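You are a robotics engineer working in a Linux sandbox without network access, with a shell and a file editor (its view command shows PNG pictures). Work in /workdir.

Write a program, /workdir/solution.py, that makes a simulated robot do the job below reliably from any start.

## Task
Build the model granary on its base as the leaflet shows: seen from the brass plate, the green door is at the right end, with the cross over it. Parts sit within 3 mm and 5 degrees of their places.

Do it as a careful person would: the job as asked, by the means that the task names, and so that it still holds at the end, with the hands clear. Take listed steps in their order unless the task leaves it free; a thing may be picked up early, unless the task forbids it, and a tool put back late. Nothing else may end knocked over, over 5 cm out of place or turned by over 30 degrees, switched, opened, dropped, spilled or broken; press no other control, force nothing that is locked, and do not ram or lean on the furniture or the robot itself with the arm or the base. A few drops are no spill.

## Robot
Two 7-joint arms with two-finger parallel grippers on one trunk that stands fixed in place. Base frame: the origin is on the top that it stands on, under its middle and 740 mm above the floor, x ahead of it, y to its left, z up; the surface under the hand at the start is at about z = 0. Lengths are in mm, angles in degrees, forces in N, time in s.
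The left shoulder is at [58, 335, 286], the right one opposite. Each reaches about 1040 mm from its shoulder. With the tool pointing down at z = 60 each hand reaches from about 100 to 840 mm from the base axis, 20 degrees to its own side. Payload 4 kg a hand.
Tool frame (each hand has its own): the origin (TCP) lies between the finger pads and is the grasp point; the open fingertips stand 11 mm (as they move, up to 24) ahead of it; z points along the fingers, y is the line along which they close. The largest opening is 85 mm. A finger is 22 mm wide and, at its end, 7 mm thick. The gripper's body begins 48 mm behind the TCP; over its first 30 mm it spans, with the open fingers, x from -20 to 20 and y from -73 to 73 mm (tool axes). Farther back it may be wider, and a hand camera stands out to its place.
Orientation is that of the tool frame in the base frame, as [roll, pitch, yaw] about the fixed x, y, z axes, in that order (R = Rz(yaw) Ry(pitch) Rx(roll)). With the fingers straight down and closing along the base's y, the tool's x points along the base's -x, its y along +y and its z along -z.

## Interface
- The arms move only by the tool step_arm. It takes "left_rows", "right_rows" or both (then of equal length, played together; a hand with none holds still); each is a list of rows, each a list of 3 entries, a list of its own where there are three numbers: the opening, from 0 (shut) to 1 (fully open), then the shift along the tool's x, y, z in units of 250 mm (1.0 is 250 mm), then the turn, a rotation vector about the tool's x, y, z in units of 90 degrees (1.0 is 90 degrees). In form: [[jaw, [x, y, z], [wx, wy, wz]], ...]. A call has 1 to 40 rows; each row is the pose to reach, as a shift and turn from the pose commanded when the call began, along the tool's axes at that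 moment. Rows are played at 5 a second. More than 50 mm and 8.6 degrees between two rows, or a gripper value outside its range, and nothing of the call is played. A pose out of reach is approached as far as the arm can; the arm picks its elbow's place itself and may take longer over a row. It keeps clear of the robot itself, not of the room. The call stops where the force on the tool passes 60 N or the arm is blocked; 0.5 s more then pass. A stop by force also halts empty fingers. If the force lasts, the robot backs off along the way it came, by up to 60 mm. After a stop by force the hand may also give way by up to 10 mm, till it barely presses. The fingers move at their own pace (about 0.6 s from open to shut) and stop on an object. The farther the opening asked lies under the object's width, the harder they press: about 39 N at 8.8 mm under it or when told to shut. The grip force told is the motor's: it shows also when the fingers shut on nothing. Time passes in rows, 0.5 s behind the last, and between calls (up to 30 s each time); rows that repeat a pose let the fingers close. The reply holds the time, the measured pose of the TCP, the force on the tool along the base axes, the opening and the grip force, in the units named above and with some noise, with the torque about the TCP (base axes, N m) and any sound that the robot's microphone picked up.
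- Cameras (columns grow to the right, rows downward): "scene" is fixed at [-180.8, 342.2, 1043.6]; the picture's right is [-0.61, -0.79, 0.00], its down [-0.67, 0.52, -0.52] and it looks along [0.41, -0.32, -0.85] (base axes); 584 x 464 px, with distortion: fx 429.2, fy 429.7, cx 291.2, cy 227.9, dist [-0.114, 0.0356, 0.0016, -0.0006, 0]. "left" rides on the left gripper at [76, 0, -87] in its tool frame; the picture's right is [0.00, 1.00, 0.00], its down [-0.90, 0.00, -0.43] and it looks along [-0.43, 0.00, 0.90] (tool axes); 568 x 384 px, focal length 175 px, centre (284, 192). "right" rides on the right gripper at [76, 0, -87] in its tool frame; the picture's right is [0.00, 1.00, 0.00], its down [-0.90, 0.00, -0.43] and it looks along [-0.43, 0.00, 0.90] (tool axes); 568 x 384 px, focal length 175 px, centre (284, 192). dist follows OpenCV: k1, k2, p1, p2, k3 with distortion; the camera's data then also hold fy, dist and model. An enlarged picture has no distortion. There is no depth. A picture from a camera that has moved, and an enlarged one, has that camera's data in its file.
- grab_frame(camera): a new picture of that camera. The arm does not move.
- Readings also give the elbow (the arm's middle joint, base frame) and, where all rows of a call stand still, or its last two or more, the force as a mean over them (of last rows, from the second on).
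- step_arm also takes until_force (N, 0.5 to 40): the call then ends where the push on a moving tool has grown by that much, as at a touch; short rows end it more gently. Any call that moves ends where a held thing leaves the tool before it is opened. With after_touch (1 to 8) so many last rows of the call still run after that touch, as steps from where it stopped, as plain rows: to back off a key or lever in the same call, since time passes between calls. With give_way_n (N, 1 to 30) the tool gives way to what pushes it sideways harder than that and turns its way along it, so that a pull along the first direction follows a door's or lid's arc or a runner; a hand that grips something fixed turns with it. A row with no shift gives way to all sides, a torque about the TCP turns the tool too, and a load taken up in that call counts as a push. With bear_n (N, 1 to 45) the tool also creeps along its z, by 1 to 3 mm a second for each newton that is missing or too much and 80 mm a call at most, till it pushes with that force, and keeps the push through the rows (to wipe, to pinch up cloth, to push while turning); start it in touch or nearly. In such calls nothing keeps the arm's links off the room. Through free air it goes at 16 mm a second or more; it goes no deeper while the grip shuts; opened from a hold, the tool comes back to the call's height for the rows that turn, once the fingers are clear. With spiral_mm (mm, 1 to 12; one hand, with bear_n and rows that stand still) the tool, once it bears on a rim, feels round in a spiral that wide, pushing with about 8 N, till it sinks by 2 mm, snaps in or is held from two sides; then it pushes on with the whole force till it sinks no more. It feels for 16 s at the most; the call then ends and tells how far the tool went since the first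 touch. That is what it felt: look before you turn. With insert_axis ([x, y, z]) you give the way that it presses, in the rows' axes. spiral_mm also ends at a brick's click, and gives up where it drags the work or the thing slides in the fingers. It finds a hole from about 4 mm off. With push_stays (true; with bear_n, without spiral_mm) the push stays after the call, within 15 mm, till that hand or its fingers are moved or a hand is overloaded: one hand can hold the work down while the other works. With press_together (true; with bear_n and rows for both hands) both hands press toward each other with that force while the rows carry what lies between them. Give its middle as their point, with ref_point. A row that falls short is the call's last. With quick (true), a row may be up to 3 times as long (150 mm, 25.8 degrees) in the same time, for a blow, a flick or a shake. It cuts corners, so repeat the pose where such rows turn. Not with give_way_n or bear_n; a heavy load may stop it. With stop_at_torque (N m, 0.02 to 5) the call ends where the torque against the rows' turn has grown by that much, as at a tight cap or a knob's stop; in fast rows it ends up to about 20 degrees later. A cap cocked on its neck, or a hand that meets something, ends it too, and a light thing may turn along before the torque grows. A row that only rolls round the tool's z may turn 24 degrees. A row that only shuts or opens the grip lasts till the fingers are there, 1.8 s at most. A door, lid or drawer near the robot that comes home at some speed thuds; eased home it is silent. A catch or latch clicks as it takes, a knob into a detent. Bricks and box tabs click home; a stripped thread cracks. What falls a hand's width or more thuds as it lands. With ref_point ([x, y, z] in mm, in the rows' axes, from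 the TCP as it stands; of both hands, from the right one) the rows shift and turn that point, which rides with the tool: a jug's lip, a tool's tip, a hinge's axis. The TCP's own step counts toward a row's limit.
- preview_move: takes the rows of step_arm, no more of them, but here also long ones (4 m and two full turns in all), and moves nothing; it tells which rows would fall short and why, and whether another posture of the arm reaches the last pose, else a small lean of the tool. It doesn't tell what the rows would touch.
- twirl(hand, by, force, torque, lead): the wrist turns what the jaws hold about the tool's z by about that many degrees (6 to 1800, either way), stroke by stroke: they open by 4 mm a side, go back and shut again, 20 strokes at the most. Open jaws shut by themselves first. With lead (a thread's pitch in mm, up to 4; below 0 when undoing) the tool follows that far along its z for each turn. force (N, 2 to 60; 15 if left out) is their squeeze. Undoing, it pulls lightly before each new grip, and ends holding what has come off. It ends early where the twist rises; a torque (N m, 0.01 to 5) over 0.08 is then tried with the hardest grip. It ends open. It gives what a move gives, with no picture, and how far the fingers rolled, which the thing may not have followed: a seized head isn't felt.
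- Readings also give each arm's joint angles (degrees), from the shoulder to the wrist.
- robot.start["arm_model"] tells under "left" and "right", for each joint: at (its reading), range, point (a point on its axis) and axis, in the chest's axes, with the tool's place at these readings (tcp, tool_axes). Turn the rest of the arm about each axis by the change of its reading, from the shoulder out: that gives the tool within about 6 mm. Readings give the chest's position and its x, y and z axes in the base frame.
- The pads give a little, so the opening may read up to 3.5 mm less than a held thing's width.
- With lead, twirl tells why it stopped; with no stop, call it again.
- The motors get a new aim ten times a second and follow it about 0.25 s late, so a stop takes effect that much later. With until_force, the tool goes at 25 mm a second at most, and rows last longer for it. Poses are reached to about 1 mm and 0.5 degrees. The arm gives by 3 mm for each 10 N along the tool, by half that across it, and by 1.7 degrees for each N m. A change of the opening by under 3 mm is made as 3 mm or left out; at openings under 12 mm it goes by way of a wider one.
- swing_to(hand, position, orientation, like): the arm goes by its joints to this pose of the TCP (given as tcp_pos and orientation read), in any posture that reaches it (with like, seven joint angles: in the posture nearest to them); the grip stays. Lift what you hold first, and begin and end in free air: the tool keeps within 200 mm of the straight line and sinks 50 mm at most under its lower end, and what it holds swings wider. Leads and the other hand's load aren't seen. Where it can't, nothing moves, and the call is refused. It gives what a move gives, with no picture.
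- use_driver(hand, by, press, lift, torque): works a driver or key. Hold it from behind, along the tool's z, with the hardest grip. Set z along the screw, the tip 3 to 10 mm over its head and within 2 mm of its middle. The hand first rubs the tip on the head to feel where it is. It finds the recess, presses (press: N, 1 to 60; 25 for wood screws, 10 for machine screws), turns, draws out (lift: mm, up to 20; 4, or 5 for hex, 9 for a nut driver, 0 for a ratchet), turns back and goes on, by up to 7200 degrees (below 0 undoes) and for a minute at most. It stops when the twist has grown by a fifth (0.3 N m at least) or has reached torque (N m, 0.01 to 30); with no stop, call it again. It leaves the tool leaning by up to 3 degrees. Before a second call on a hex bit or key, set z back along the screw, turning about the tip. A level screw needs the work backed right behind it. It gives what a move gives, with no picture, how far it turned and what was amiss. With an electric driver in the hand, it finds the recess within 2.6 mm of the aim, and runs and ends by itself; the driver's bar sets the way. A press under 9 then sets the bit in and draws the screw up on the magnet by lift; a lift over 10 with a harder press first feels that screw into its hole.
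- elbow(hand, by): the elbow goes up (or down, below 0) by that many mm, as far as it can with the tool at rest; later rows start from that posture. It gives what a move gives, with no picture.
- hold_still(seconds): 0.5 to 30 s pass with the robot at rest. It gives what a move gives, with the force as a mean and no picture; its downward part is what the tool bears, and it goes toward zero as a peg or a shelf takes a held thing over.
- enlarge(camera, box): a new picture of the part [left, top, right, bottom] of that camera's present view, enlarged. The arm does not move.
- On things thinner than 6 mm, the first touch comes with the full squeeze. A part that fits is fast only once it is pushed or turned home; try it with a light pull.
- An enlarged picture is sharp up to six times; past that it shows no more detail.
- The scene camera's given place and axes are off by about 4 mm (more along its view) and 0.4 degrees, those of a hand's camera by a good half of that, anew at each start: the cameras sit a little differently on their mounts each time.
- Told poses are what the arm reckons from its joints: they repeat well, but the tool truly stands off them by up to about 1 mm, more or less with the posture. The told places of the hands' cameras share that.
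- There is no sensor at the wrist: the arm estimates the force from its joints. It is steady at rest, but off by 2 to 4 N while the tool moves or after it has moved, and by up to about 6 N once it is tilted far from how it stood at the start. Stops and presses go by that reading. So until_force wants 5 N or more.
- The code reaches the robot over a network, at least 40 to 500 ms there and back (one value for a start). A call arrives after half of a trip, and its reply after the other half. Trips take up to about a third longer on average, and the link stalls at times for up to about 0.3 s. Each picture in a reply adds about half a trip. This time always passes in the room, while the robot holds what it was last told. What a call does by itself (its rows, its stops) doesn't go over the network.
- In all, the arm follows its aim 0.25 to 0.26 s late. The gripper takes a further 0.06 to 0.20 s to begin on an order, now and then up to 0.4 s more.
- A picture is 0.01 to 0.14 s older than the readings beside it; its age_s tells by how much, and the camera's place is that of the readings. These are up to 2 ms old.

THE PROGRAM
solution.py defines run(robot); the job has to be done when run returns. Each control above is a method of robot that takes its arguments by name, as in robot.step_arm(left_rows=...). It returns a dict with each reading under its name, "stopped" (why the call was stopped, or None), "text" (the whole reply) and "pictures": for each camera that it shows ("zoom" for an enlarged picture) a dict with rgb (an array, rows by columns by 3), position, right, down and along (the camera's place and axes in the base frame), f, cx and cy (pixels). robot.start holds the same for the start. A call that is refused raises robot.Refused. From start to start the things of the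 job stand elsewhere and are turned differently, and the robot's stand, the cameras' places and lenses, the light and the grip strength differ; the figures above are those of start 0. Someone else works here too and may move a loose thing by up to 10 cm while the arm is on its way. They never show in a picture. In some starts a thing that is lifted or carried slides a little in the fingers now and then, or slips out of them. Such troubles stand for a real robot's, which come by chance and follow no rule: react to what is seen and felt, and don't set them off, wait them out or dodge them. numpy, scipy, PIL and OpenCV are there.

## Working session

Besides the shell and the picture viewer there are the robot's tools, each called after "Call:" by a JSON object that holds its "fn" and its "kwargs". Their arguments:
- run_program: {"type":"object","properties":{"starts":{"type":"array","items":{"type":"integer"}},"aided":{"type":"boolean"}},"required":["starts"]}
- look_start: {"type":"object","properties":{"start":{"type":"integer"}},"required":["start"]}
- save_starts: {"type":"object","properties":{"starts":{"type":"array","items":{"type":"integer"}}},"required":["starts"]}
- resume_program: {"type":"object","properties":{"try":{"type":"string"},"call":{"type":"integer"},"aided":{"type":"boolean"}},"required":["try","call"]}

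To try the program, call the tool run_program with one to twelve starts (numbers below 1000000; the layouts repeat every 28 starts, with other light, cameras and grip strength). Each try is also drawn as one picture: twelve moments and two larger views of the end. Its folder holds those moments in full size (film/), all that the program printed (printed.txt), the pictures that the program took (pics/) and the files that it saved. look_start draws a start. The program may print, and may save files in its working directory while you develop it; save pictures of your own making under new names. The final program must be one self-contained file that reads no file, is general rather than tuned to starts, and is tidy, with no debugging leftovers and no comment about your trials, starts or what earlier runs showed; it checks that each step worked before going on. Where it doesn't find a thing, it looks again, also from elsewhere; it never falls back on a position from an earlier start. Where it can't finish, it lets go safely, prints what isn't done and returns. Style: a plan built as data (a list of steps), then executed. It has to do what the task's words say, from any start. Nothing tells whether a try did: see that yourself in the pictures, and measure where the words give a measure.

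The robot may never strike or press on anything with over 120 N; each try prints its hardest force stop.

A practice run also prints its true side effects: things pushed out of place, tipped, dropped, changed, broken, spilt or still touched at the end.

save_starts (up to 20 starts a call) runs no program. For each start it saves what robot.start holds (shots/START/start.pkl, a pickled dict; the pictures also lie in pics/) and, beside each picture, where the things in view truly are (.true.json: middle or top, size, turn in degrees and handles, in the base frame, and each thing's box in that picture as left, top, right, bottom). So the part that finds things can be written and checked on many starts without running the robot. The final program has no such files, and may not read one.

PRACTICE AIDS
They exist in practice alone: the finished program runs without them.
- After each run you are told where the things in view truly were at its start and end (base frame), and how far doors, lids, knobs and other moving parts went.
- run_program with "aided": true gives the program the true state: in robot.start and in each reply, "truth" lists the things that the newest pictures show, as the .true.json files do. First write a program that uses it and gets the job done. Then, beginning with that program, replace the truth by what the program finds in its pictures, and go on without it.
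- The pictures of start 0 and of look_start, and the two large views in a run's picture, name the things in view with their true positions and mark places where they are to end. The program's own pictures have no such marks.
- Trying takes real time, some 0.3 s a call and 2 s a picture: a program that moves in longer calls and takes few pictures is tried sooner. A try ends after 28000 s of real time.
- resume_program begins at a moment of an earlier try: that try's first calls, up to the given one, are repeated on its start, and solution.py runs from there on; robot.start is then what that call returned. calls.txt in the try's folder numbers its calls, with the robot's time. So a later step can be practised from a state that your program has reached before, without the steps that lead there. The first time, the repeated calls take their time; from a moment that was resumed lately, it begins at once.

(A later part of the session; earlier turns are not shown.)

```bash
cd /workdir && cat src/a_geom.py src/b_grip.py src/c_parts.py
```

```text
"""Build the model granary on its base, as its leaflet shows.

The hand cameras survey the table, and every thing is found by matching its known shape.  Each part
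is then measured, picked up, measured again in the hand beside its seat, lowered by feel and checked.
Lengths are in mm and angles in degrees; a pose is a 4 x 4 matrix in the robot's base frame.
"""
import functools
import itertools
from collections import namedtuple

import cv2
import numpy as np
from scipy import ndimage
from scipy.spatial import ConvexHull, cKDTree
from scipy.spatial.distance import cdist
from scipy.spatial.transform import Rotation

UP = np.array([0.0, 0.0, 1.0])
DOWN = np.diag([-1.0, 1.0, -1.0, 1.0])


class Trouble(Exception):
    """A step did not work."""


class Lost(Trouble):
    """A thing is not where it was last seen."""

    def __init__(self, thing, how="is not where it was"):
        super().__init__(f"the {thing.kind.name} {how}")
        self.thing = thing


# ---------------------------------------------------------------- poses

def shift(x=0.0, y=0.0, z=0.0):
    pose = np.eye(4)
    pose[:3, 3] = x, y, z
    return pose


def turn(x=0.0, y=0.0, z=0.0):
    """The pose turned by a rotation vector."""
    pose = np.eye(4)
    pose[:3, :3] = Rotation.from_rotvec([x, y, z], degrees=True).as_matrix()
    return pose


def inverse(pose):
    back = np.eye(4)
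    back[:3, :3] = pose[:3, :3].T
    back[:3, 3] = -pose[:3, 3] @ pose[:3, :3]
    return back


def carry(pose, points):
    return np.asarray(points, float) @ pose[:3, :3].T + pose[:3, 3]


def nudge(pose, move):
    """The pose shifted by move[:3] and turned about its own origin by move[3:], in base axes."""
    moved = turn(*move[3:]) @ pose
    moved[:3, 3] = pose[:3, 3] + move[:3]
    return moved


def offset(start, end):
    """The move that nudges one pose into another."""
    spin = Rotation.from_matrix(end[:3, :3] @ start[:3, :3].T).as_rotvec(degrees=True)
    return np.concatenate([end[:3, 3] - start[:3, 3], spin])


def apart(start, end):
    """Distance and angle between two poses."""
    move = offset(start, end)
    return np.linalg.norm(move[:3]), np.linalg.norm(move[3:])


def unit(vectors):
    return vectors / (np.linalg.norm(vectors, axis=-1, keepdims=True) + 1e-12)


def bearing(vector):
    return np.degrees(np.arctan2(vector[1], vector[0]))


def wrap(angle):
    return (angle + 180.0) % 360.0 - 180.0


# ---------------------------------------------------------------- shapes

def box(x, y, z):
    """Corners of a box; each extent is a pair of bounds or a centred width."""
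    spans = [span if np.ndim(span) else (-span / 2, span / 2) for span in (x, y, z)]
    return np.array(list(itertools.product(*spans)), float)


def oblong(width, depth, z, x=0.0, y=0.0):
    return np.array([[x + a * width / 2, y + b * depth / 2, z] for a, b in ((-1, -1), (1, -1), (1, 1), (-1, 1))])


def circle(diameter, z, x=0.0, y=0.0, sides=24):
    angles = np.arange(sides) * 2 * np.pi / sides
    return np.column_stack([x + diameter / 2 * np.cos(angles), y + diameter / 2 * np.sin(angles), np.full(sides, z)])


def loft(*outlines):
    return np.vstack(outlines)


def slab(x, profile):
    """A (y, z) profile drawn out along x."""
    return np.array([[end, y, z] for end in x for y, z in profile], float)


def mirrored(points, axis):
    return points * np.where(np.arange(3) == axis, -1, 1)


class Solid:
    """A convex piece, as its face planes and the edges between them."""

    def __init__(self, corners):
        hull = ConvexHull(corners)
        self.corners = hull.points[hull.vertices]
        self.planes = np.unique(hull.equations.round(5) + 0.0, axis=0)
        self.triangles = hull.points[hull.simplices]
        self.edges = []
        for face, others in enumerate(hull.neighbors):
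            for k, other in enumerate(others):
                normals = hull.equations[[face, other], :3]
                if other > face and normals[0] @ normals[1] < 0.99999:
                    self.edges.append([*hull.points[np.delete(hull.simplices[face], k)], *normals])
        self.edges = np.array(self.edges)


class Shape:
    """Convex pieces, and marks: outlines of holes and panels, each with the normal of its face."""

    def __init__(self, pieces, marks=()):
        self.solids = [Solid(piece) for piece in pieces]
        self.corners = np.vstack([solid.corners for solid in self.solids])
        self.centre = (self.corners.min(0) + self.corners.max(0)) / 2
        self.radius = np.linalg.norm(self.corners - self.centre, axis=1).max()
        edges = [edge for solid in self.solids for edge in solid.edges]
        edges += [[a, b, normal, normal] for outline, normal in marks for a, b in zip(outline, np.roll(outline, 1, 0))]
        self.edges = np.array(edges, float)
        planes = np.vstack([solid.planes for solid in self.solids])
        self.normals, self.levels = planes[:, :3], planes[:, 3:]
        self.runs = [slice(*run) for run in itertools.pairwise(np.cumsum([0] + [len(solid.planes) for solid in self.solids]))]
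        self._skins = {}

    def distance(self, points):
        """At most the distance to the surface; below zero inside."""
        heights = self.normals @ points.T + self.levels
        return np.min([heights[run].max(0) for run in self.runs], axis=0)

    def blocks(self, eye, points):
        """Which of the points this shape hides from the eye."""
        slope = self.normals @ (points - eye).T
        reach = -(self.normals @ eye[:, None] + self.levels + 0.15) / np.where(np.abs(slope) < 1e-9, 1e-9, slope)
        enter, leave = np.where(slope <= -1e-9, np.maximum(reach, 0.0), 0.0), np.where(slope > -1e-9, np.minimum(reach, 1.0), 1.0)
        return np.any([enter[run].max(0) < leave[run].min(0) for run in self.runs], axis=0)

    def skin(self, spacing):
        """Points spread over the surface."""
        if spacing not in self._skins:
            points = []
            for a, b, c in np.vstack([solid.triangles for solid in self.solids]):
                steps = int(np.ceil(max(np.linalg.norm(side) for side in (b - a, c - a, c - b)) * 2 / spacing))
                i, j = np.triu_indices(steps + 1)
                points.append(a + np.outer(i, b - a) / steps + np.outer(steps - j, c - a) / steps)
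            points = np.vstack([self.corners] + points)
            first = np.unique(np.round(points / spacing), axis=0, return_index=True)[1]
            self._skins[spacing] = points[np.union1d(first, np.arange(len(self.corners)))]
        return self._skins[spacing]


Body = namedtuple("Body", "shape pose")


def lowest(body):
    return carry(body.pose, body.shape.corners)[:, 2].min()


def strut(start, end, diameter):
    """A round bar between two points."""
    across = unit(np.cross(end - start, [0.1, 0.2, 1.0]))
    ring = circle(diameter, 0.0, sides=8)[:, :2] @ [across, np.cross(unit(end - start), across)]
    return loft(start + ring, end + ring)


def spheres(bodies):
    """The middles and radii of spheres round the bodies."""
    middles = [pose[:3, :3] @ shape.centre + pose[:3, 3] for shape, pose in bodies]
    return np.reshape(middles, (-1, 3)), np.array([shape.radius for shape, _ in bodies])


def hidden(eye, points, bodies):
    """Which of the points the bodies hide from the eye."""
    covered = np.zeros(len(points), bool)
    middles, radii = spheres(bodies)
    along = (middles - eye) @ unit(points - eye).T
    nearest = np.clip(along, 0.0, np.linalg.norm(points - eye, axis=1))
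    near = nearest * (2 * along - nearest) > (((middles - eye) ** 2).sum(1) - radii ** 2)[:, None]
    for k in np.flatnonzero(near.any(1)):
        doubtful, back = near[k] & ~covered, inverse(bodies[k].pose)
        covered[doubtful] = bodies[k].shape.blocks(carry(back, eye), carry(back, points[doubtful]))
    return covered


def clearance(points, bodies, enough):
    """How near the points come to the bodies, if that is less than enough."""
    middles, radii = spheres(bodies)
    near = cdist(middles, points) < radii[:, None] + max(enough, 0.0)
    gaps = [bodies[k].shape.distance(carry(inverse(bodies[k].pose), points[near[k]])).min() for k in np.flatnonzero(near.any(1))]
    return min([enough] + gaps)


# ---------------------------------------------------------------- the gripper

OPENING = 85.0
WRIST = 309.5
_grippers = {}


def fingertip(width):
    """How far the fingertips stand ahead of the TCP at an opening."""
    return 24.2 - 57.15 + np.sqrt(57.15 ** 2 - (width / 2 - 5.3) ** 2)


def gripper(width):
    """The hand's shape at an opening, as (fingers, everything behind them)."""
    width = round(2 * width) / 2
    if width not in _grippers:
        y, z = width / 2, fingertip(width)
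        finger = [box(22, (y, y + 7.5), (z - 37.5, z)), box(16, (y + 7.5, y + 14.5), (z - 40, z - 7))]
        linkage = slab((-19.5, 19.5), [(y + 1, z - 39), (y + 17, z - 38), (y + 34, z - 47), (73, -70), (70, -96), (8, -80)])
        hand = [linkage, mirrored(linkage, 1), box(40, 84, (-95, -47)),
                loft(circle(80, -85, sides=10), circle(80, -230, sides=10)),
                loft(circle(80, -230, sides=10), circle(110, -300, sides=10), circle(100, -360, sides=10)),
                box((-57, -30), 34, (-123, -81)), box((35, 80), 96, (-176, -135))]
        _grippers[width] = Shape(finger + [mirrored(piece, 1) for piece in finger]), Shape(hand)
    return _grippers[width]


CAMERA_CASE = Shape([box((38, 98), 28, (-125, -80))])


# ---------------------------------------------------------------- the kit

Grip = namedtuple("Grip", "point heading width depths asides", defaults=[(0, -4, 4, -7.5, 7.5)])
Grasp = namedtuple("Grasp", "tool width cost")
GAP, RACK_DEPTH = 13.0, 12.0


class Kind:
    """A sort of thing: its shape and paint, how many turns about z look alike, where fingers can take it,
    how else it may rest, and what it carries at the start."""

    def __init__(self, name, shape, paint, turns, grips=(), rests=(), cargo=()):
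        self.name, self.shape, self.paint, self.grips, self.cargo = name, shape, paint, grips, cargo
        self.small = shape.radius < 50.0
        self.regrasp = 8.0 if turns > 2 else 20.0 if self.small else 1000.0
        self.symmetries = np.array([turn(z=360.0 * k / turns) for k in range(turns)])
        self.rests = [shift(z=-carry(rest, shape.corners)[:, 2].min()) @ rest for rest in (np.eye(4), *rests)]

    def grasps(self):
        """Tool poses in the thing's frame: each grip, from either side, tilted about the line of closing."""
        skin, found = self.shape.skin(1.5 if self.small else 3.0), []
        skin = np.vstack([skin] + [carry(place, part.shape.skin(3.0)) for part, place in self.cargo])
        sides = (-90, 90) if len(self.symmetries) == 1 else (-90,)
        steepest = 140 if len(self.rests) > 1 else 90
        for rank, grip in enumerate(self.grips):
            for side, tilt, depth, aside in itertools.product(sides, range(-steepest, steepest + 1, 10), grip.depths, grip.asides):
                tips = shift(*grip.point) @ turn(z=grip.heading + side) @ DOWN @ turn(y=tilt) @ shift(aside, 0.0, depth)
                x, y, z = carry(inverse(tips), skin).T
                width = 2 * np.abs(y[(np.abs(x) < 12.5) & (z < 1.5) & (z > -39.0)]).max()
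                if width < grip.width + 2.0:
                    tool = tips @ shift(z=-fingertip(width))
                    hand = [Body(gripper(width)[1], tool)] + [Body(shape, tool) for shape in gripper(width + GAP)]
                    if clearance(skin, hand, 2.0) >= 2.0:
                        cost = (tilt / 30) ** 2 + (aside / 6) ** 2 + 0.7 * grip.depths.index(depth) + 0.4 * rank
                        found.append(Grasp(tool, width, cost))
        return found


def gable_shape(panels):
    slope = 28.0 / 47.0
    inner = [(-34.5, 0), (34.5, 0), (34.5, 94 - 34.5 * slope), (0, 94), (-34.5, 94 - 34.5 * slope)]
    rib = box((-8, -2.7), (41.75, 47), (0, 66.5))
    pieces = [slab((-2.7, 8), [(-47, 0), (47, 0), (47, 66), (0, 94), (-47, 66)]), slab((-8, -2.7), inner),
              rib, mirrored(rib, 1), box(9.4, 40, (-10, 0))]
    marks = [(np.array([[8.3, y, z] for y, z in ((left, low), (right, low), (right, high), (left, high))]), np.eye(3)[0])
             for left, right, low, high in panels]
    return Shape(pieces, marks)


def finial_shape(*top):
    return Shape([loft(oblong(5, 9, 0), box(8, 12, (1.5, 10.1))), box(16.1, 16.1, (10.1, 18.2)), *top])


SOCKETS = [(x, y) for x in (-78.0, 0.0, 78.0) for y in (-29.1, 29.1)]
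ENDS = (103.8, -103.8)
ROOF_SLOPE = slab((-121.4, 121.4), [(0, 40.25), (60.2, 4.65), (58.1, 0), (0, 34.6)])
BALL = loft(*(circle(8.2 * np.cos(a), 50.2 + 4.1 * np.sin(a), sides=12) for a in np.radians(range(-75, 76, 30))))

BASE = Kind("base", Shape([box(270, 140, (0, 22)), box(70, (-70.5, -70), (4, 19))],
                          [(oblong(15, 15, 22, x, y), UP) for x, y in SOCKETS]), "grey", 1)
PILLAR = Kind("pillar", Shape([box(13.5, 13.5, (0, 10.6)), loft(oblong(23.1, 23.1, 10.6), oblong(17.3, 17.3, 56)),
                               loft(circle(5.9, 56, sides=12), circle(5.9, 74, sides=12), circle(2.9, 77, sides=12))]),
              "grey", 4, [Grip((0, 0, 44), 0, 20.0, (14, 7))], [turn(y=angle) for angle in (93.65, 72, 50, 115)])
CAPSTONE = Kind("capstone", Shape([loft(circle(41.5, 0), circle(41.9, 7.55), circle(7.3, 10.5))], [(circle(7.3, 10.55, sides=12), UP)]),
                "grey", 24, [Grip((0, 0, 4.4), 0, 41.5, (3.2, 2.2, 1.2), (0, -4, 4, -7, 7, -9, 9))])
FLOOR = Kind("floor", Shape([box(232, 100, (0, 12)), box(47, 25, (12, 36.5))],
                            [(circle(8.2, 12, x, y, 12), UP) for x, y in SOCKETS] + [(oblong(10.4, 41, 12, x), UP) for x in ENDS]),
             "grey", 2, [Grip((0, 0, 24), 90, 25.0, (9, 5)), Grip((0, 0, 24), 0, 47.0, (9, 5))])
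GABLE_GRIPS = [Grip((0, 0, 72), 0, 16.0, (14,)), Grip((0, 22, 62), 0, 16.0, (12,)), Grip((0, -22, 62), 0, 16.0, (12,))]
DOOR_GABLE = Kind("door gable", gable_shape([(-18, 18, 3.5, 59)]), "grey", 1, GABLE_GRIPS)
PLAIN_GABLE = Kind("plain gable", gable_shape([]), "grey", 1, GABLE_GRIPS)
WALL = Kind("wall", Shape([box(199.3, 6.1, (0, 64.5))]), "red", 2, [Grip((x, 0, 54), 90, 6.1, (14, 6)) for x in (0, 35, -35, 70, -70)])
ROOF = Kind("roof", Shape([ROOF_SLOPE, mirrored(ROOF_SLOPE, 1), box(186.5, 13.8, (35, 51.2))]
                          + [box((x - 10.4, x + 10.4), 20.85, (35, 57.25)) for x in ENDS],
                          [(oblong(8.95, 12.9, 57.25, x), UP) for x in ENDS]), "red", 2, [Grip((0, 0, 45), 90, 13.8, (5, 3))])
CROSS = Kind("cross", finial_shape(box(7.9, 7.9, (18.2, 60)), box(7.9, 34, (40.1, 47))), "grey", 2,
             [Grip((0, 0, 44), 0, 7.9, (14, 4)), Grip((0, 0, 43.5), 90, 34.0, (9, 3))], [turn(y=angle) for angle in (95, 72, 50)])
PINNACLE = Kind("pinnacle", finial_shape(loft(box(14.1, 14.1, (18.2, 27.2)), oblong(4.8, 4.8, 47)), BALL), "grey", 2,
                [Grip((0, 0, 18), heading, 16.1, (5, 2)) for heading in (0, 90)], [turn(y=angle) for angle in (97, 72, 50)])
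GABLE_RACK = Kind("gable rack", Shape([box(210, 70, (0, 16.6))], [(oblong(9, 13, 16.6, x), UP) for x in (-82, 82)]), "wood", 2,
                  [Grip((x, 0, 10), 90, 70.0, (6, 2)) for x in (92, 75)], cargo=[(PLAIN_GABLE, turn(z=yaw) @ shift(28, 0, 16.6)) for yaw in (0, 180)])
WALL_RACK = Kind("wall rack", Shape([box(221.3, 70.6, (0, 16.4))]), "wood", 2,
                 [Grip((x, 0, 10), 90, 70.6, (6, 2)) for x in (102,)], cargo=[(WALL, shift(0, y, 6.7)) for y in (-20, 20)])
TRAY = Kind("tray", Shape([box(149.5, 93, (0, 16.4))]), "wood", 2)
LEAFLET = Kind("leaflet", Shape([slab((-212.5, 212.5), [(-95, 0), (95, 0), (0, 283)])]), "grey", 2)
MAST = Shape([loft(circle(96, 0, sides=12), circle(96, 100, sides=12)), box((-110, 84), 70, (98, 125)),
              loft(circle(46, 125, sides=8), circle(46, 700, -60, sides=8))])


Panel = namedtuple("Panel", "name inner outer normal area hue")


def lattice(xs, ys, zs):
    return np.array(list(itertools.product(xs, ys, zs)), float)


BRASS_PLATE = Panel("brass plate", lattice(range(-28, 29, 8), [-70.6], (9, 11.5, 14)), lattice((-70, -60, -50, 50, 60, 70), [-70.6], (9, 11.5, 14)),
                    np.array([0.0, -1.0, 0.0]), 1050.0, np.array([1.0, 0.0, -1.0]))
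GREEN_DOOR = Panel("green door", lattice([8.4], (-10, -4, 4, 10), range(12, 53, 8)), lattice([8.4], (-38, -30, 30, 38), range(12, 53, 8)),
                   np.array([1.0, 0.0, 0.0]), 2000.0, np.array([-1.0, 1.0, 0.0]))


class Thing:
    """One thing on the table, where it was last seen."""

    def __init__(self, kind, pose):
        self.kind, self.shape, self.pose = kind, kind.shape, pose
        self.place = self.carrier = self.home = None
        self.lost, self.refusals, self.sunk = False, 0, 0.0

    @property
    def body(self):
        return Body(self.shape, self.pose)
```

```bash
cd /workdir && cat src/d_fit.py src/e_table.py src/f_arm.py
```

```text
# ---------------------------------------------------------------- pictures and fitting shapes to them

class View:
    """A picture with its camera's pose (x right, y down, z ahead) and whatever of the robot is in the way."""

    def __init__(self, picture, mount=np.eye(4), screens=()):
        self.rgb, self.focus = picture["rgb"], picture["f"]
        self.centre = np.array([picture["cx"], picture["cy"]]) - 0.5
        self.size = np.array(self.rgb.shape[1::-1])
        self.lens = np.array([[self.focus, 0.0, self.centre[0]], [0.0, self.focus, self.centre[1]], [0.0, 0.0, 1.0]])
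        if "dist" in picture:
            self.rgb = cv2.undistort(self.rgb, self.lens, np.array(picture["dist"]))
        self.told = shift(*picture["position"])
        self.told[:3, :3] = Rotation.from_matrix(np.column_stack([picture[key] for key in ("right", "down", "along")])).as_matrix()
        self.remount(mount)
        self.screens = list(screens)
        self.tint = self.paints = self._smooth = None

    def remount(self, mount):
        self.pose = self.told @ mount
        self.eye = self.pose[:3, 3]

    def project(self, points):
        local = (points - self.eye) @ self.pose[:3, :3]
        return self.centre + self.focus * local[..., :2] / np.maximum(local[..., 2:], 1e-3)

    def shows(self, pixels, margin=0):
        return ((pixels >= margin) & (pixels <= self.size - 1 - margin)).all(-1)

    def silhouette(self, bodies):
        """The pixels that the bodies cover."""
        mask = np.zeros(self.size[::-1], np.uint8)
        for shape, pose in bodies:
            middle = (carry(pose, shape.centre) - self.eye) @ self.pose[:3, :3]
            slack = shape.radius * np.hypot(self.focus, self.size.max() + np.abs(self.centre).max())
            if np.any(np.abs(self.focus * middle[:2] + (self.centre - self.size / 2) * middle[2]) > self.size / 2 * middle[2] + slack):
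                continue
            for solid in shape.solids:
                ends = carry(pose, solid.edges[:, :2])
                depth = (ends - self.eye) @ self.pose[:3, 2] - 15.0
                ends, depth = ends[depth.max(1) > 0], depth[depth.max(1) > 0]
                if len(ends):
                    behind = np.minimum(depth, 0.0) / np.minimum(depth - depth[:, ::-1], -1e-9)
                    pixels = self.project(ends + behind[..., None] * (ends[:, ::-1] - ends)).reshape(-1, 2)
                    cv2.fillConvexPoly(mask, cv2.convexHull(np.round(pixels * 4).astype(np.int32)), 1, shift=2)
        return mask > 0

    def colours(self, pixels):
        if self._smooth is None:
            self._smooth = cv2.GaussianBlur(self.rgb.astype(np.uint16) * 256, (0, 0), 0.7)
        flat = pixels.reshape(len(pixels), -1, 2).astype(np.float32)
        found = cv2.remap(self._smooth, flat, None, cv2.INTER_LINEAR, borderMode=cv2.BORDER_REPLICATE)
        return found.reshape(pixels.shape[:-1] + (3,)) / np.float32(256.0)


Trace = namedtuple("Trace", "points pixels normals levers contrast scale")
Fit = namedtuple("Fit", "pose support count")


def edge_points(body, view, others, pitch):
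    """Points on those edges of a body that the view shows, and the stretch of edge that each stands for."""
    shape, pose = body
    ends, normals = carry(pose, shape.edges[:, :2]), shape.edges[:, 2:] @ pose[:3, :3].T
    facing = np.einsum("ekj,ej->ek", normals, unit(view.eye - ends.mean(1)))
    sharp = np.einsum("ej,ej->e", normals[:, 0], normals[:, 1])
    sharp = (sharp < 0.8) | (sharp > 0.99999)
    ends = ends[(facing.max(1) > 0.08) & sharp | (facing.max(1) > 0) & (facing.min(1) <= 0) & ~sharp]
    ends = ends[((ends - view.eye) @ view.pose[:3, 2] > 20).all(1)]
    lengths = np.linalg.norm(np.diff(view.project(ends), axis=1)[:, 0], axis=1)
    counts = np.where(lengths > 1.0, np.clip(np.round(lengths / pitch), 1, 300), 0).astype(int)
    edge = np.repeat(np.arange(len(ends)), counts)
    stretch = (ends[edge, 1] - ends[edge, 0]) / counts[edge, None]
    points = ends[edge, 0] + stretch * (np.arange(len(edge)) - (np.cumsum(counts) - counts)[edge] + 0.5)[:, None]
    keep = view.shows(view.project(points), 3)
    keep[keep] = ~hidden(view.eye, points[keep], [body, *others, *view.screens])
    return points[keep], stretch[keep]


def trace(body, view, others, reach, pitch):
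    """The contrast across a body's edges, out to reach pixels, and how a move of the body shifts each edge."""
    points, stretch = edge_points(body, view, others, pitch)
    if not len(points):
        return None
    pixels = view.project(points)
    along = view.project(points + stretch / 2) - view.project(points - stretch / 2)
    normals = unit(along) @ np.array([[0.0, 1.0], [-1.0, 0.0]])
    across = np.arange(-reach - 1, reach + 2)[:, None, None] * normals[:, None, None]
    strips = pixels[:, None, None] + across + np.linspace(-0.4, 0.4, 5)[:, None] * along[:, None, None]
    profile = view.colours(strips).mean(2)
    contrast = np.linalg.norm(profile[:, 2:] - profile[:, :-2], axis=2) / (0.02 * profile[:, 1:-1].mean(2) + 2.0)
    pull = np.stack([((view.project(points + 0.01 * axis) - pixels) * normals).sum(1) / 0.01 for axis in np.eye(3)], 1)
    levers = np.hstack([pull, np.radians(np.cross(points - body.pose[:3, 3], pull))])
    return Trace(points, pixels, normals, levers, contrast, np.linalg.norm(pull, axis=1))


def traces(body, views, others, reach, pitch=7.0):
    found = [one for one in (trace(body, view, others, reach, pitch) for view in views) if one]
    return Trace(*map(np.concatenate, zip(*found))) if found else None


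def edginess(contrast):
    """From 0 for grain to 1 for a plain edge."""
    return contrast ** 2 / (contrast ** 2 + 9.0)


def nearest_edges(found):
    """For each point, the offset in pixels of the edge that suits it best, and how plain that edge is."""
    contrast = found.contrast
    reach = contrast.shape[1] // 2
    before, middle, after = contrast[:, :-2], contrast[:, 1:-1], contrast[:, 2:]
    offsets = np.arange(1 - reach, reach)
    merit = np.where((middle >= before) & (middle > after), edginess(middle), 0.0)
    rows, best = np.arange(len(merit)), (merit * np.exp(-(offsets / reach) ** 2 * 1.5)).argmax(1)
    before, middle, after = before[rows, best], middle[rows, best], after[rows, best]
    fraction = np.clip((after - before) / np.maximum(2 * (2 * middle - before - after), 1e-6), -0.5, 0.5)
    return offsets[best] + fraction, merit[rows, best]


def search(body, views, others, axes):
    """The best pose within the moves spanned by the columns of axes, by random trials on a blurred edge score."""
    dice = np.random.default_rng(0)
    pose = body.pose
    for share in (1.0, 0.35):
        probe = traces(Body(body.shape, pose), views, others, 1, 14.0)
        if probe is None:
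            break
        reach = int(np.clip(np.percentile(np.abs(probe.levers @ axes).sum(1), 80) * share, 4, 90))
        found = traces(Body(body.shape, pose), views, others, reach, max(7.0, len(probe.points) / 25.0))
        merit = edginess(found.contrast)
        merit = merit * (found.contrast >= ndimage.maximum_filter1d(found.contrast, 3, axis=1))
        merit = ndimage.maximum_filter1d(merit, 1 + 2 * (reach // 20), axis=1)
        merit = np.pad(ndimage.gaussian_filter1d(merit, 0.6 + reach / 25, axis=1), ((0, 0), (1, 1)))
        levers = (found.levers @ axes).astype(np.float32)
        rows = np.arange(len(merit)) * merit.shape[1]
        trials = dice.uniform(-share, share, (4000, axes.shape[1]))
        trials[0] = 0.0
        for spread in (0.12, 0.05, 0.02, 0.0):
            places = np.clip(trials.astype(np.float32) @ levers.T + (reach + 1.5), 0, 2 * reach + 2).astype(int)
            scores = merit.ravel()[places + rows].mean(1) * (1.0 - 0.05 * (trials ** 2).mean(1))
            best = trials[np.argsort(-scores)[:20]]
            trials = np.vstack([best, best.repeat(40, 0) + dice.normal(0, spread * share, (800, axes.shape[1]))])
        pose = nudge(pose, axes @ best[0])
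    return pose


def solve(levers, offsets, merit, strayed, tolerance):
    """The step that takes up most of the offsets, heeding neither stray ones nor moves that they leave open."""
    step = np.zeros(len(strayed))
    for _ in range(6):
        weighted = levers.T * merit / (1.0 + ((offsets - levers @ step) / tolerance) ** 2) ** 2 / 4.0
        step = np.linalg.solve(weighted @ levers + np.eye(len(step)), weighted @ offsets - strayed)
    return step


def settle(body, views, others, axes, prior):
    """The pose that lays the body's edges on the nearest ones in the views, staying loosely near the prior."""
    pose, support, count = body.pose, 0.0, 0
    for reach in (6, 4, 3):
        found = traces(Body(body.shape, pose), views, others, reach)
        if found is None:
            return Fit(pose, 0.0, 0)
        offsets, merit = nearest_edges(found)
        levers = found.levers @ axes
        strayed = np.linalg.lstsq(axes, offset(prior, pose), rcond=None)[0]
        step = solve(levers, offsets, merit, strayed, reach / 4)
        pose = nudge(pose, axes @ step)
        support, count = np.mean(merit * np.exp(-((offsets - levers @ step) / 1.5) ** 2)), len(merit)
    return Fit(pose, support, count)


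def freedom(slack, frame=np.eye(4)):
    """Moves of the given sizes along and about a frame's axes, as columns; a size of zero leaves one out."""
    return (np.kron(np.eye(2), frame[:3, :3]) * slack)[:, np.array(slack) > 0]


def fit(body, views, others, wide, fine):
    """Search for a body within the wide moves, then settle it with the fine ones."""
    pose = body.pose if wide is None else search(body, views, others, wide)
    return settle(Body(body.shape, pose), views, others, fine, body.pose)


def calibrate(views, bodies):
    """How one camera sits on its mount, from its views of bodies that stand on the table."""
    poses, mount = [body.pose for body in bodies], np.zeros(6)
    sliding = freedom((4.0, 4.0, 0.0, 0.0, 0.0, 2.0))
    slack = np.array([3.0, 3.0, 5.0, 0.3, 0.3, 0.3])
    for reach in (18, 14, 12, 10, 8, 6, 5, 4, 3, 3):
        for view in views:
            view.remount(nudge(np.eye(4), mount))
        placed = [Body(body.shape, pose) for body, pose in zip(bodies, poses)]
        levers, offsets, merits = [np.zeros((0, 6 + 3 * len(bodies)))], [[]], [[]]
        for view, (k, body) in itertools.product(views, enumerate(placed)):
            found = trace(body, view, placed[:k] + placed[k + 1:], reach, 14.0)
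            if found:
                pull, rows = found.levers[:, :3], np.zeros((len(found.points), levers[0].shape[1]))
                rows[:, :6] = -np.hstack([pull, np.radians(np.cross(found.points - view.eye, pull))]) @ freedom(slack, view.pose)
                rows[:, 6 + 3 * k:9 + 3 * k] = found.levers @ sliding
                for collected, values in zip((levers, offsets, merits), (rows, *nearest_edges(found))):
                    collected.append(values)
        strayed = np.concatenate([mount / slack, np.zeros(3 * len(bodies))])
        step = solve(*map(np.concatenate, (levers, offsets, merits)), strayed, reach / 4)
        mount = mount + step[:6] * slack
        poses = [nudge(pose, sliding @ move) for pose, move in zip(poses, step[6:].reshape(-1, 3))]
    return nudge(np.eye(4), mount)


# ---------------------------------------------------------------- the table top

class Grid:
    """Square cells over a part of the table, as the pixels of a map: x along its rows, y down its columns."""

    def __init__(self, low, high, cell):
        self.low, self.cell = np.array(low, float), cell
        self.size = tuple(int(count) for count in np.ceil((np.array(high) - low) / cell))
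        self.points = np.stack(np.meshgrid(*map(np.arange, self.size)), -1) * cell + self.low

    def rectify(self, view, image, level):
        """The view's image laid on the plane at that height; zero where it shows nothing."""
        plane = np.array([[self.cell, 0, self.low[0]], [0, self.cell, self.low[1]], [0, 0, level], [0, 0, 1]])
        mapping = view.lens @ inverse(view.pose)[:3] @ plane
        flat = cv2.warpPerspective(image, mapping, self.size, flags=cv2.INTER_LINEAR | cv2.WARP_INVERSE_MAP)
        if (oblong(*self.size, 1.0, *np.divide(self.size, 2)) @ mapping[2]).min() < 0.0:
            flat[np.less.outer(mapping[2, 1] * np.arange(self.size[1]), -mapping[2, 0] * np.arange(self.size[0]) - mapping[2, 2])] = 0
        return flat


def tints(view):
    """How much greener than red, and than blue, each pixel is."""
    logs = np.log(cv2.GaussianBlur(view.rgb.astype(np.float32), (0, 0), 0.8) + 6.0)
    return logs[..., 1] - logs[..., 0], logs[..., 1] - logs[..., 2]


def table_tint(views):
    """The tints of the green table top in one camera's views."""
    red, blue = np.concatenate([np.reshape(tints(view), (2, -1))[:, ::7].copy() for view in views], axis=1)
    counts, bounds = np.histogram(red, 40, (0.1, 0.5))
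    green = np.abs(red - bounds[ndimage.gaussian_filter1d(counts, 2.0, mode="constant").argmax()]) < 0.05
    return np.median(red[green]), np.median(blue[green])


def table_outline(views):
    """The corners of the rectangle round all the table top that the views show."""
    grid = Grid((-1000, -1600), (1800, 1600), 8.0)
    green = np.zeros(grid.size[::-1], bool)
    for view in views:
        mask = ndimage.binary_opening(tints(view)[0] > table_tint([view])[0] - 0.09, iterations=2)
        green |= grid.rectify(view, mask.astype(np.float32), 0.0) > 0.5
    labels, count = ndimage.label(ndimage.binary_closing(ndimage.binary_opening(green, iterations=2), iterations=5))
    if not count:
        raise Trouble("the table is not in view")
    points = grid.points[labels == 1 + np.bincount(labels.ravel())[1:].argmax()]
    return cv2.boxPoints(cv2.minAreaRect(points.astype(np.float32))).astype(float)


# ---------------------------------------------------------------- one arm

UPPER_ARM, FOREARM, FULL_REACH = 421.0, 314.5, 728.0


def between(start, end, step):
    """Poses along the straight way from one pose to another, the last included."""
    move = offset(start, end)
    count = int(max(1, np.ceil(np.linalg.norm(move[:3]) / step), np.ceil(np.linalg.norm(move[3:]) / 7.0)))
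    return [nudge(start, move * k / count) for k in range(1, count + 1)]


class Arm:
    """Moves one hand, and takes its pictures."""

    def __init__(self, robot, name):
        self.robot, self.name = robot, name
        model = robot.start["arm_model"][name]
        self.shoulder = np.array([*model["point"][0][:2], model["point"][1][2]]) + robot.start["chest position"]
        self.side = np.sign(self.shoulder[1])
        self.column = Shape([loft(*(circle(98, z, *self.shoulder[:2], 12) for z in (0, 335)))])
        self.mount = np.eye(4)
        self.tint = self.load = self.held = self.grasp = None
        self.shunned = []
        self.read(robot.start)
        self.aim, self.jaw = self.pose, min(self.width, OPENING)
        self.lens = inverse(self.pose) @ View(robot.start["pictures"][name]).told

    def read(self, reply):
        self.pose = shift(*reply[self.name + "_tcp_pos"])
        self.pose[:3, :3] = Rotation.from_euler("xyz", reply[self.name + "_orientation"], degrees=True).as_matrix()
        self.width = reply[self.name + "_gripper_width"]
        self.squeeze = reply[self.name + "_finger_force"]
        self.force = np.array(reply[self.name + "_ft_force"])
        self.joints = np.array(reply[self.name + "_joint angles"])
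        self.elbow = np.array(reply[self.name + "_elbow"])

    def rows(self, poses):
        rows, spin = [], np.zeros(3)
        for pose in poses:
            move = offset(np.eye(4), inverse(self.aim) @ pose)
            spin = min((move[3:] + 360.0 * k * unit(move[3:]) for k in (0, -1, 1)), key=lambda s: np.linalg.norm(s - spin))
            rows.append([self.jaw / OPENING, (move[:3] / 250).tolist(), (spin / 90).tolist()])
        return {self.name + "_rows": rows}

    def can_follow(self, poses):
        """Whether the robot's own preview finds the poses in reach and clear of itself."""
        try:
            reply = self.robot.preview_move(**self.rows(poses))
        except self.robot.Refused:
            return False
        return not any("short" in key for key in reply)

    def follow(self, poses, **options):
        """Play the poses as rows; returns why the arm stopped early, if it did."""
        while poses:
            count = next((k for k, pose in enumerate(poses[:40]) if apart(self.aim, pose)[1] > 120.0), 40)
            part, poses = poses[:count], poses[count:]
            reply = self.robot.step_arm(**self.rows(part), **options)
            self.read(reply)
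            distance, angle = apart(self.pose, part[-1])
            stopped = reply["stopped"] or ("fell short" if distance > 4.0 or angle > 2.0 else None)
            self.aim = self.pose if stopped or options.get("bear_n") else part[-1]
            self.watch_load(stopped)
            if stopped:
                return stopped
        return None

    def watch_load(self, stopped):
        """Keep up with where the held part is, and notice if it has gone."""
        if self.load:
            part = self.load
            part.pose = self.pose @ self.held
            if self.width < self.grasp.width - 4.0 or "left the tool" in (stopped or ""):
                self.load = None
                raise Lost(part, "slipped out of the fingers")

    def move(self, goal, step=40.0, **options):
        return self.follow(between(self.aim, goal, step), **options)

    def home_in(self, goal, step=8.0):
        """Move to a pose, and take up what the readings then show to be left."""
        for _ in range(5):
            self.move(goal, step)
            error = offset(self.pose, goal)
            if np.abs(error[:2] @ self.level_axes()).max() < 0.55 and np.abs(error[3:]).max() < 0.45:
                return
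            self.aim = self.pose

    def level_axes(self):
        """The line of closing and the one across it, on the table's plane."""
        return turn(z=bearing(self.pose[:, 1]))[:2, :2]

    def set_jaw(self, width):
        self.jaw = float(np.clip(width, 0.0, OPENING))
        self.follow([self.aim])

    def untwist(self):
        """Bring the elbow back over the line from shoulder to wrist; the tool ends where it began."""
        like = self.joints.copy()
        like[0], like[2] = -self.side * bearing(carry(self.aim, -WRIST * UP) - self.shoulder), 0.0
        angles = Rotation.from_matrix(self.aim[:3, :3]).as_euler("xyz", degrees=True)
        try:
            reply = self.robot.swing_to(hand=self.name, position=self.aim[:3, 3].tolist(), orientation=angles.tolist(), like=like.tolist())
        except self.robot.Refused:
            return
        self.read(reply)
        self.aim = self.pose if reply["stopped"] else self.aim
        self.watch_load(reply["stopped"])

    def raise_elbow(self):
        """Bring the elbow back over the line from shoulder to wrist."""
        try:
            self.read(self.robot.elbow(hand=self.name, by=150.0))
        except self.robot.Refused:
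            return
        self.aim = self.pose

    def polar(self, pose):
        """A pose about the shoulder: radius, azimuth, height, the tool's lean (two) and its spin from mid range."""
        reach = pose[:2, 3] - self.shoulder[:2]
        local = turn(z=-bearing(reach)) @ pose
        axis = np.cross(-UP, local[:3, 2])
        lean = unit(axis) * np.degrees(np.arctan2(np.linalg.norm(axis), -local[2, 2]))
        spin = bearing((turn(*-lean) @ local)[:3, 0])
        return np.array([np.linalg.norm(reach), bearing(reach), pose[2, 3], lean[0], lean[1], spin])

    def cartesian(self, polar):
        radius, azimuth, height, lean_x, lean_y, spin = polar
        foot = shift(*self.shoulder[:2]) @ turn(z=azimuth) @ shift(radius, 0.0, height)
        return foot @ turn(lean_x, lean_y) @ turn(z=spin + 180.0) @ DOWN

    def polar_now(self):
        polar = self.polar(self.aim)
        wound = -self.side * (self.joints[6] + self.joints[4] * np.cos(np.radians(self.joints[5])))
        polar[5] = wound + wrap(polar[5] - wound)
        return polar

    def arc(self, start, end):
        """Poses from one polar pose to another, the last included."""
        change = end - start
        length = np.linalg.norm([change[0], np.radians(change[1]) * max(start[0], end[0]), change[2]])
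        angle = np.linalg.norm(change[3:5]) + abs(change[5] + change[1]) + 0.3 * abs(change[1])
        count = int(np.ceil(max(length / 42.0, angle / 7.5)))
        return [self.cartesian(start + change * k / count) for k in range(1, count + 1)]

    def raised(self, polar, height):
        """The polar pose at another height, drawn in as far as the arm's reach asks."""
        polar = np.array([polar[0], polar[1], height, *polar[3:]])
        while polar[0] > 400.0 and np.linalg.norm(carry(self.cartesian(polar), -WRIST * UP) - self.shoulder) > FULL_REACH - 3.0:
            polar[0] -= 5.0
        return polar

    def postures(self, poses):
        """For tool poses: how awkward the best posture is (0 is easy, infinite is none), and where its elbow lies."""
        poses = np.asarray(poses)[:, None]
        tool = poses[..., :3, 2]
        reach = poses[..., :3, 3] - WRIST * tool - self.shoulder
        span = np.linalg.norm(reach, axis=-1, keepdims=True)
        ahead = reach / span
        side = unit(np.cross(UP, ahead))
        out = np.minimum((span ** 2 + UPPER_ARM ** 2 - FOREARM ** 2) / (2 * span), UPPER_ARM - 0.1)
        swivel = np.radians(np.arange(-60.0, 61.0, 10.0))[:, None]
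        elbow = out * ahead + np.sqrt(UPPER_ARM ** 2 - out ** 2) * (np.cos(swivel) * np.cross(ahead, side) + np.sin(swivel) * side)
        fore = unit(reach - elbow)
        hinge, wrist = unit(np.cross(elbow, fore)), unit(np.cross(fore, tool))
        cosines = [(hinge * wrist).sum(-1), (fore * tool).sum(-1), -(wrist * poses[..., :3, 1]).sum(-1)]
        roll, bend, spin = np.degrees(np.arccos(np.clip(cosines, -1, 1)))
        span = span[..., 0]
        cost = (swivel[:, 0] / 1.2) ** 2 + (roll / 120.0) ** 2
        for excess in ((20.0 - bend) / 15.0, (bend - 100.0) / 12.0, (spin - 135.0) / 25.0, (span - 700.0) / 28.0, (275.0 - span) / 23.0):
            cost += np.maximum(excess, 0.0) ** 2
        cost[(roll > 160.0) | (bend > 113.0) | (spin > 168.0) | (span < 252.0) | (span > FULL_REACH)] = np.inf
        return cost.min(1), self.shoulder + elbow[np.arange(len(cost)), cost.argmin(1)]

    def links(self, pose, elbow):
        """The arm from the table to the wrist."""
        pieces = [self.column.corners, strut(self.shoulder, elbow, 120), strut(elbow, carry(pose, -WRIST * UP), 110)]
        return Body(Shape(pieces), np.eye(4))

    def hand(self, pose, width):
        """The gripper at a pose, with what it holds."""
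        bodies = [Body(shape, pose) for shape in gripper(width)]
        return bodies + ([Body(self.load.shape, pose @ self.held)] if self.load else [])

    def view_from(self, pose):
        """A blank view with the tool at a pose, to tell what it would show."""
        axes = dict(zip(("right", "down", "along", "position"), (pose @ self.lens)[:3].T))
        blank = dict(axes, rgb=np.zeros((384, 568, 3), np.uint8), f=175.3, cx=284.0, cy=192.0)
        return View(blank, self.mount, self.hand(pose, self.width))

    def enlarge(self, box_):
        reply = self.robot.enlarge(camera=self.name, box=[float(side) for side in box_])
        view = View(reply["pictures"]["zoom"], self.mount)
        self.pose = view.told @ inverse(self.lens)
        view.screens = self.hand(self.pose, self.width)
        view.tint = self.tint
        return view

    def photograph(self, points):
        """A picture enlarged as far as it can be with the points in it."""
        whole = self.view_from(self.pose)
        pixels = np.clip(whole.project(points), 0, whole.size)
        half = whole.size / 2 * np.clip((np.ptp(pixels, axis=0) / whole.size).max(), 1 / 6, 1.0)
        middle = np.clip((pixels.min(0) + pixels.max(0)) / 2, half, whole.size - half)
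        return self.enlarge([*(middle - half), *(middle + half)])
```

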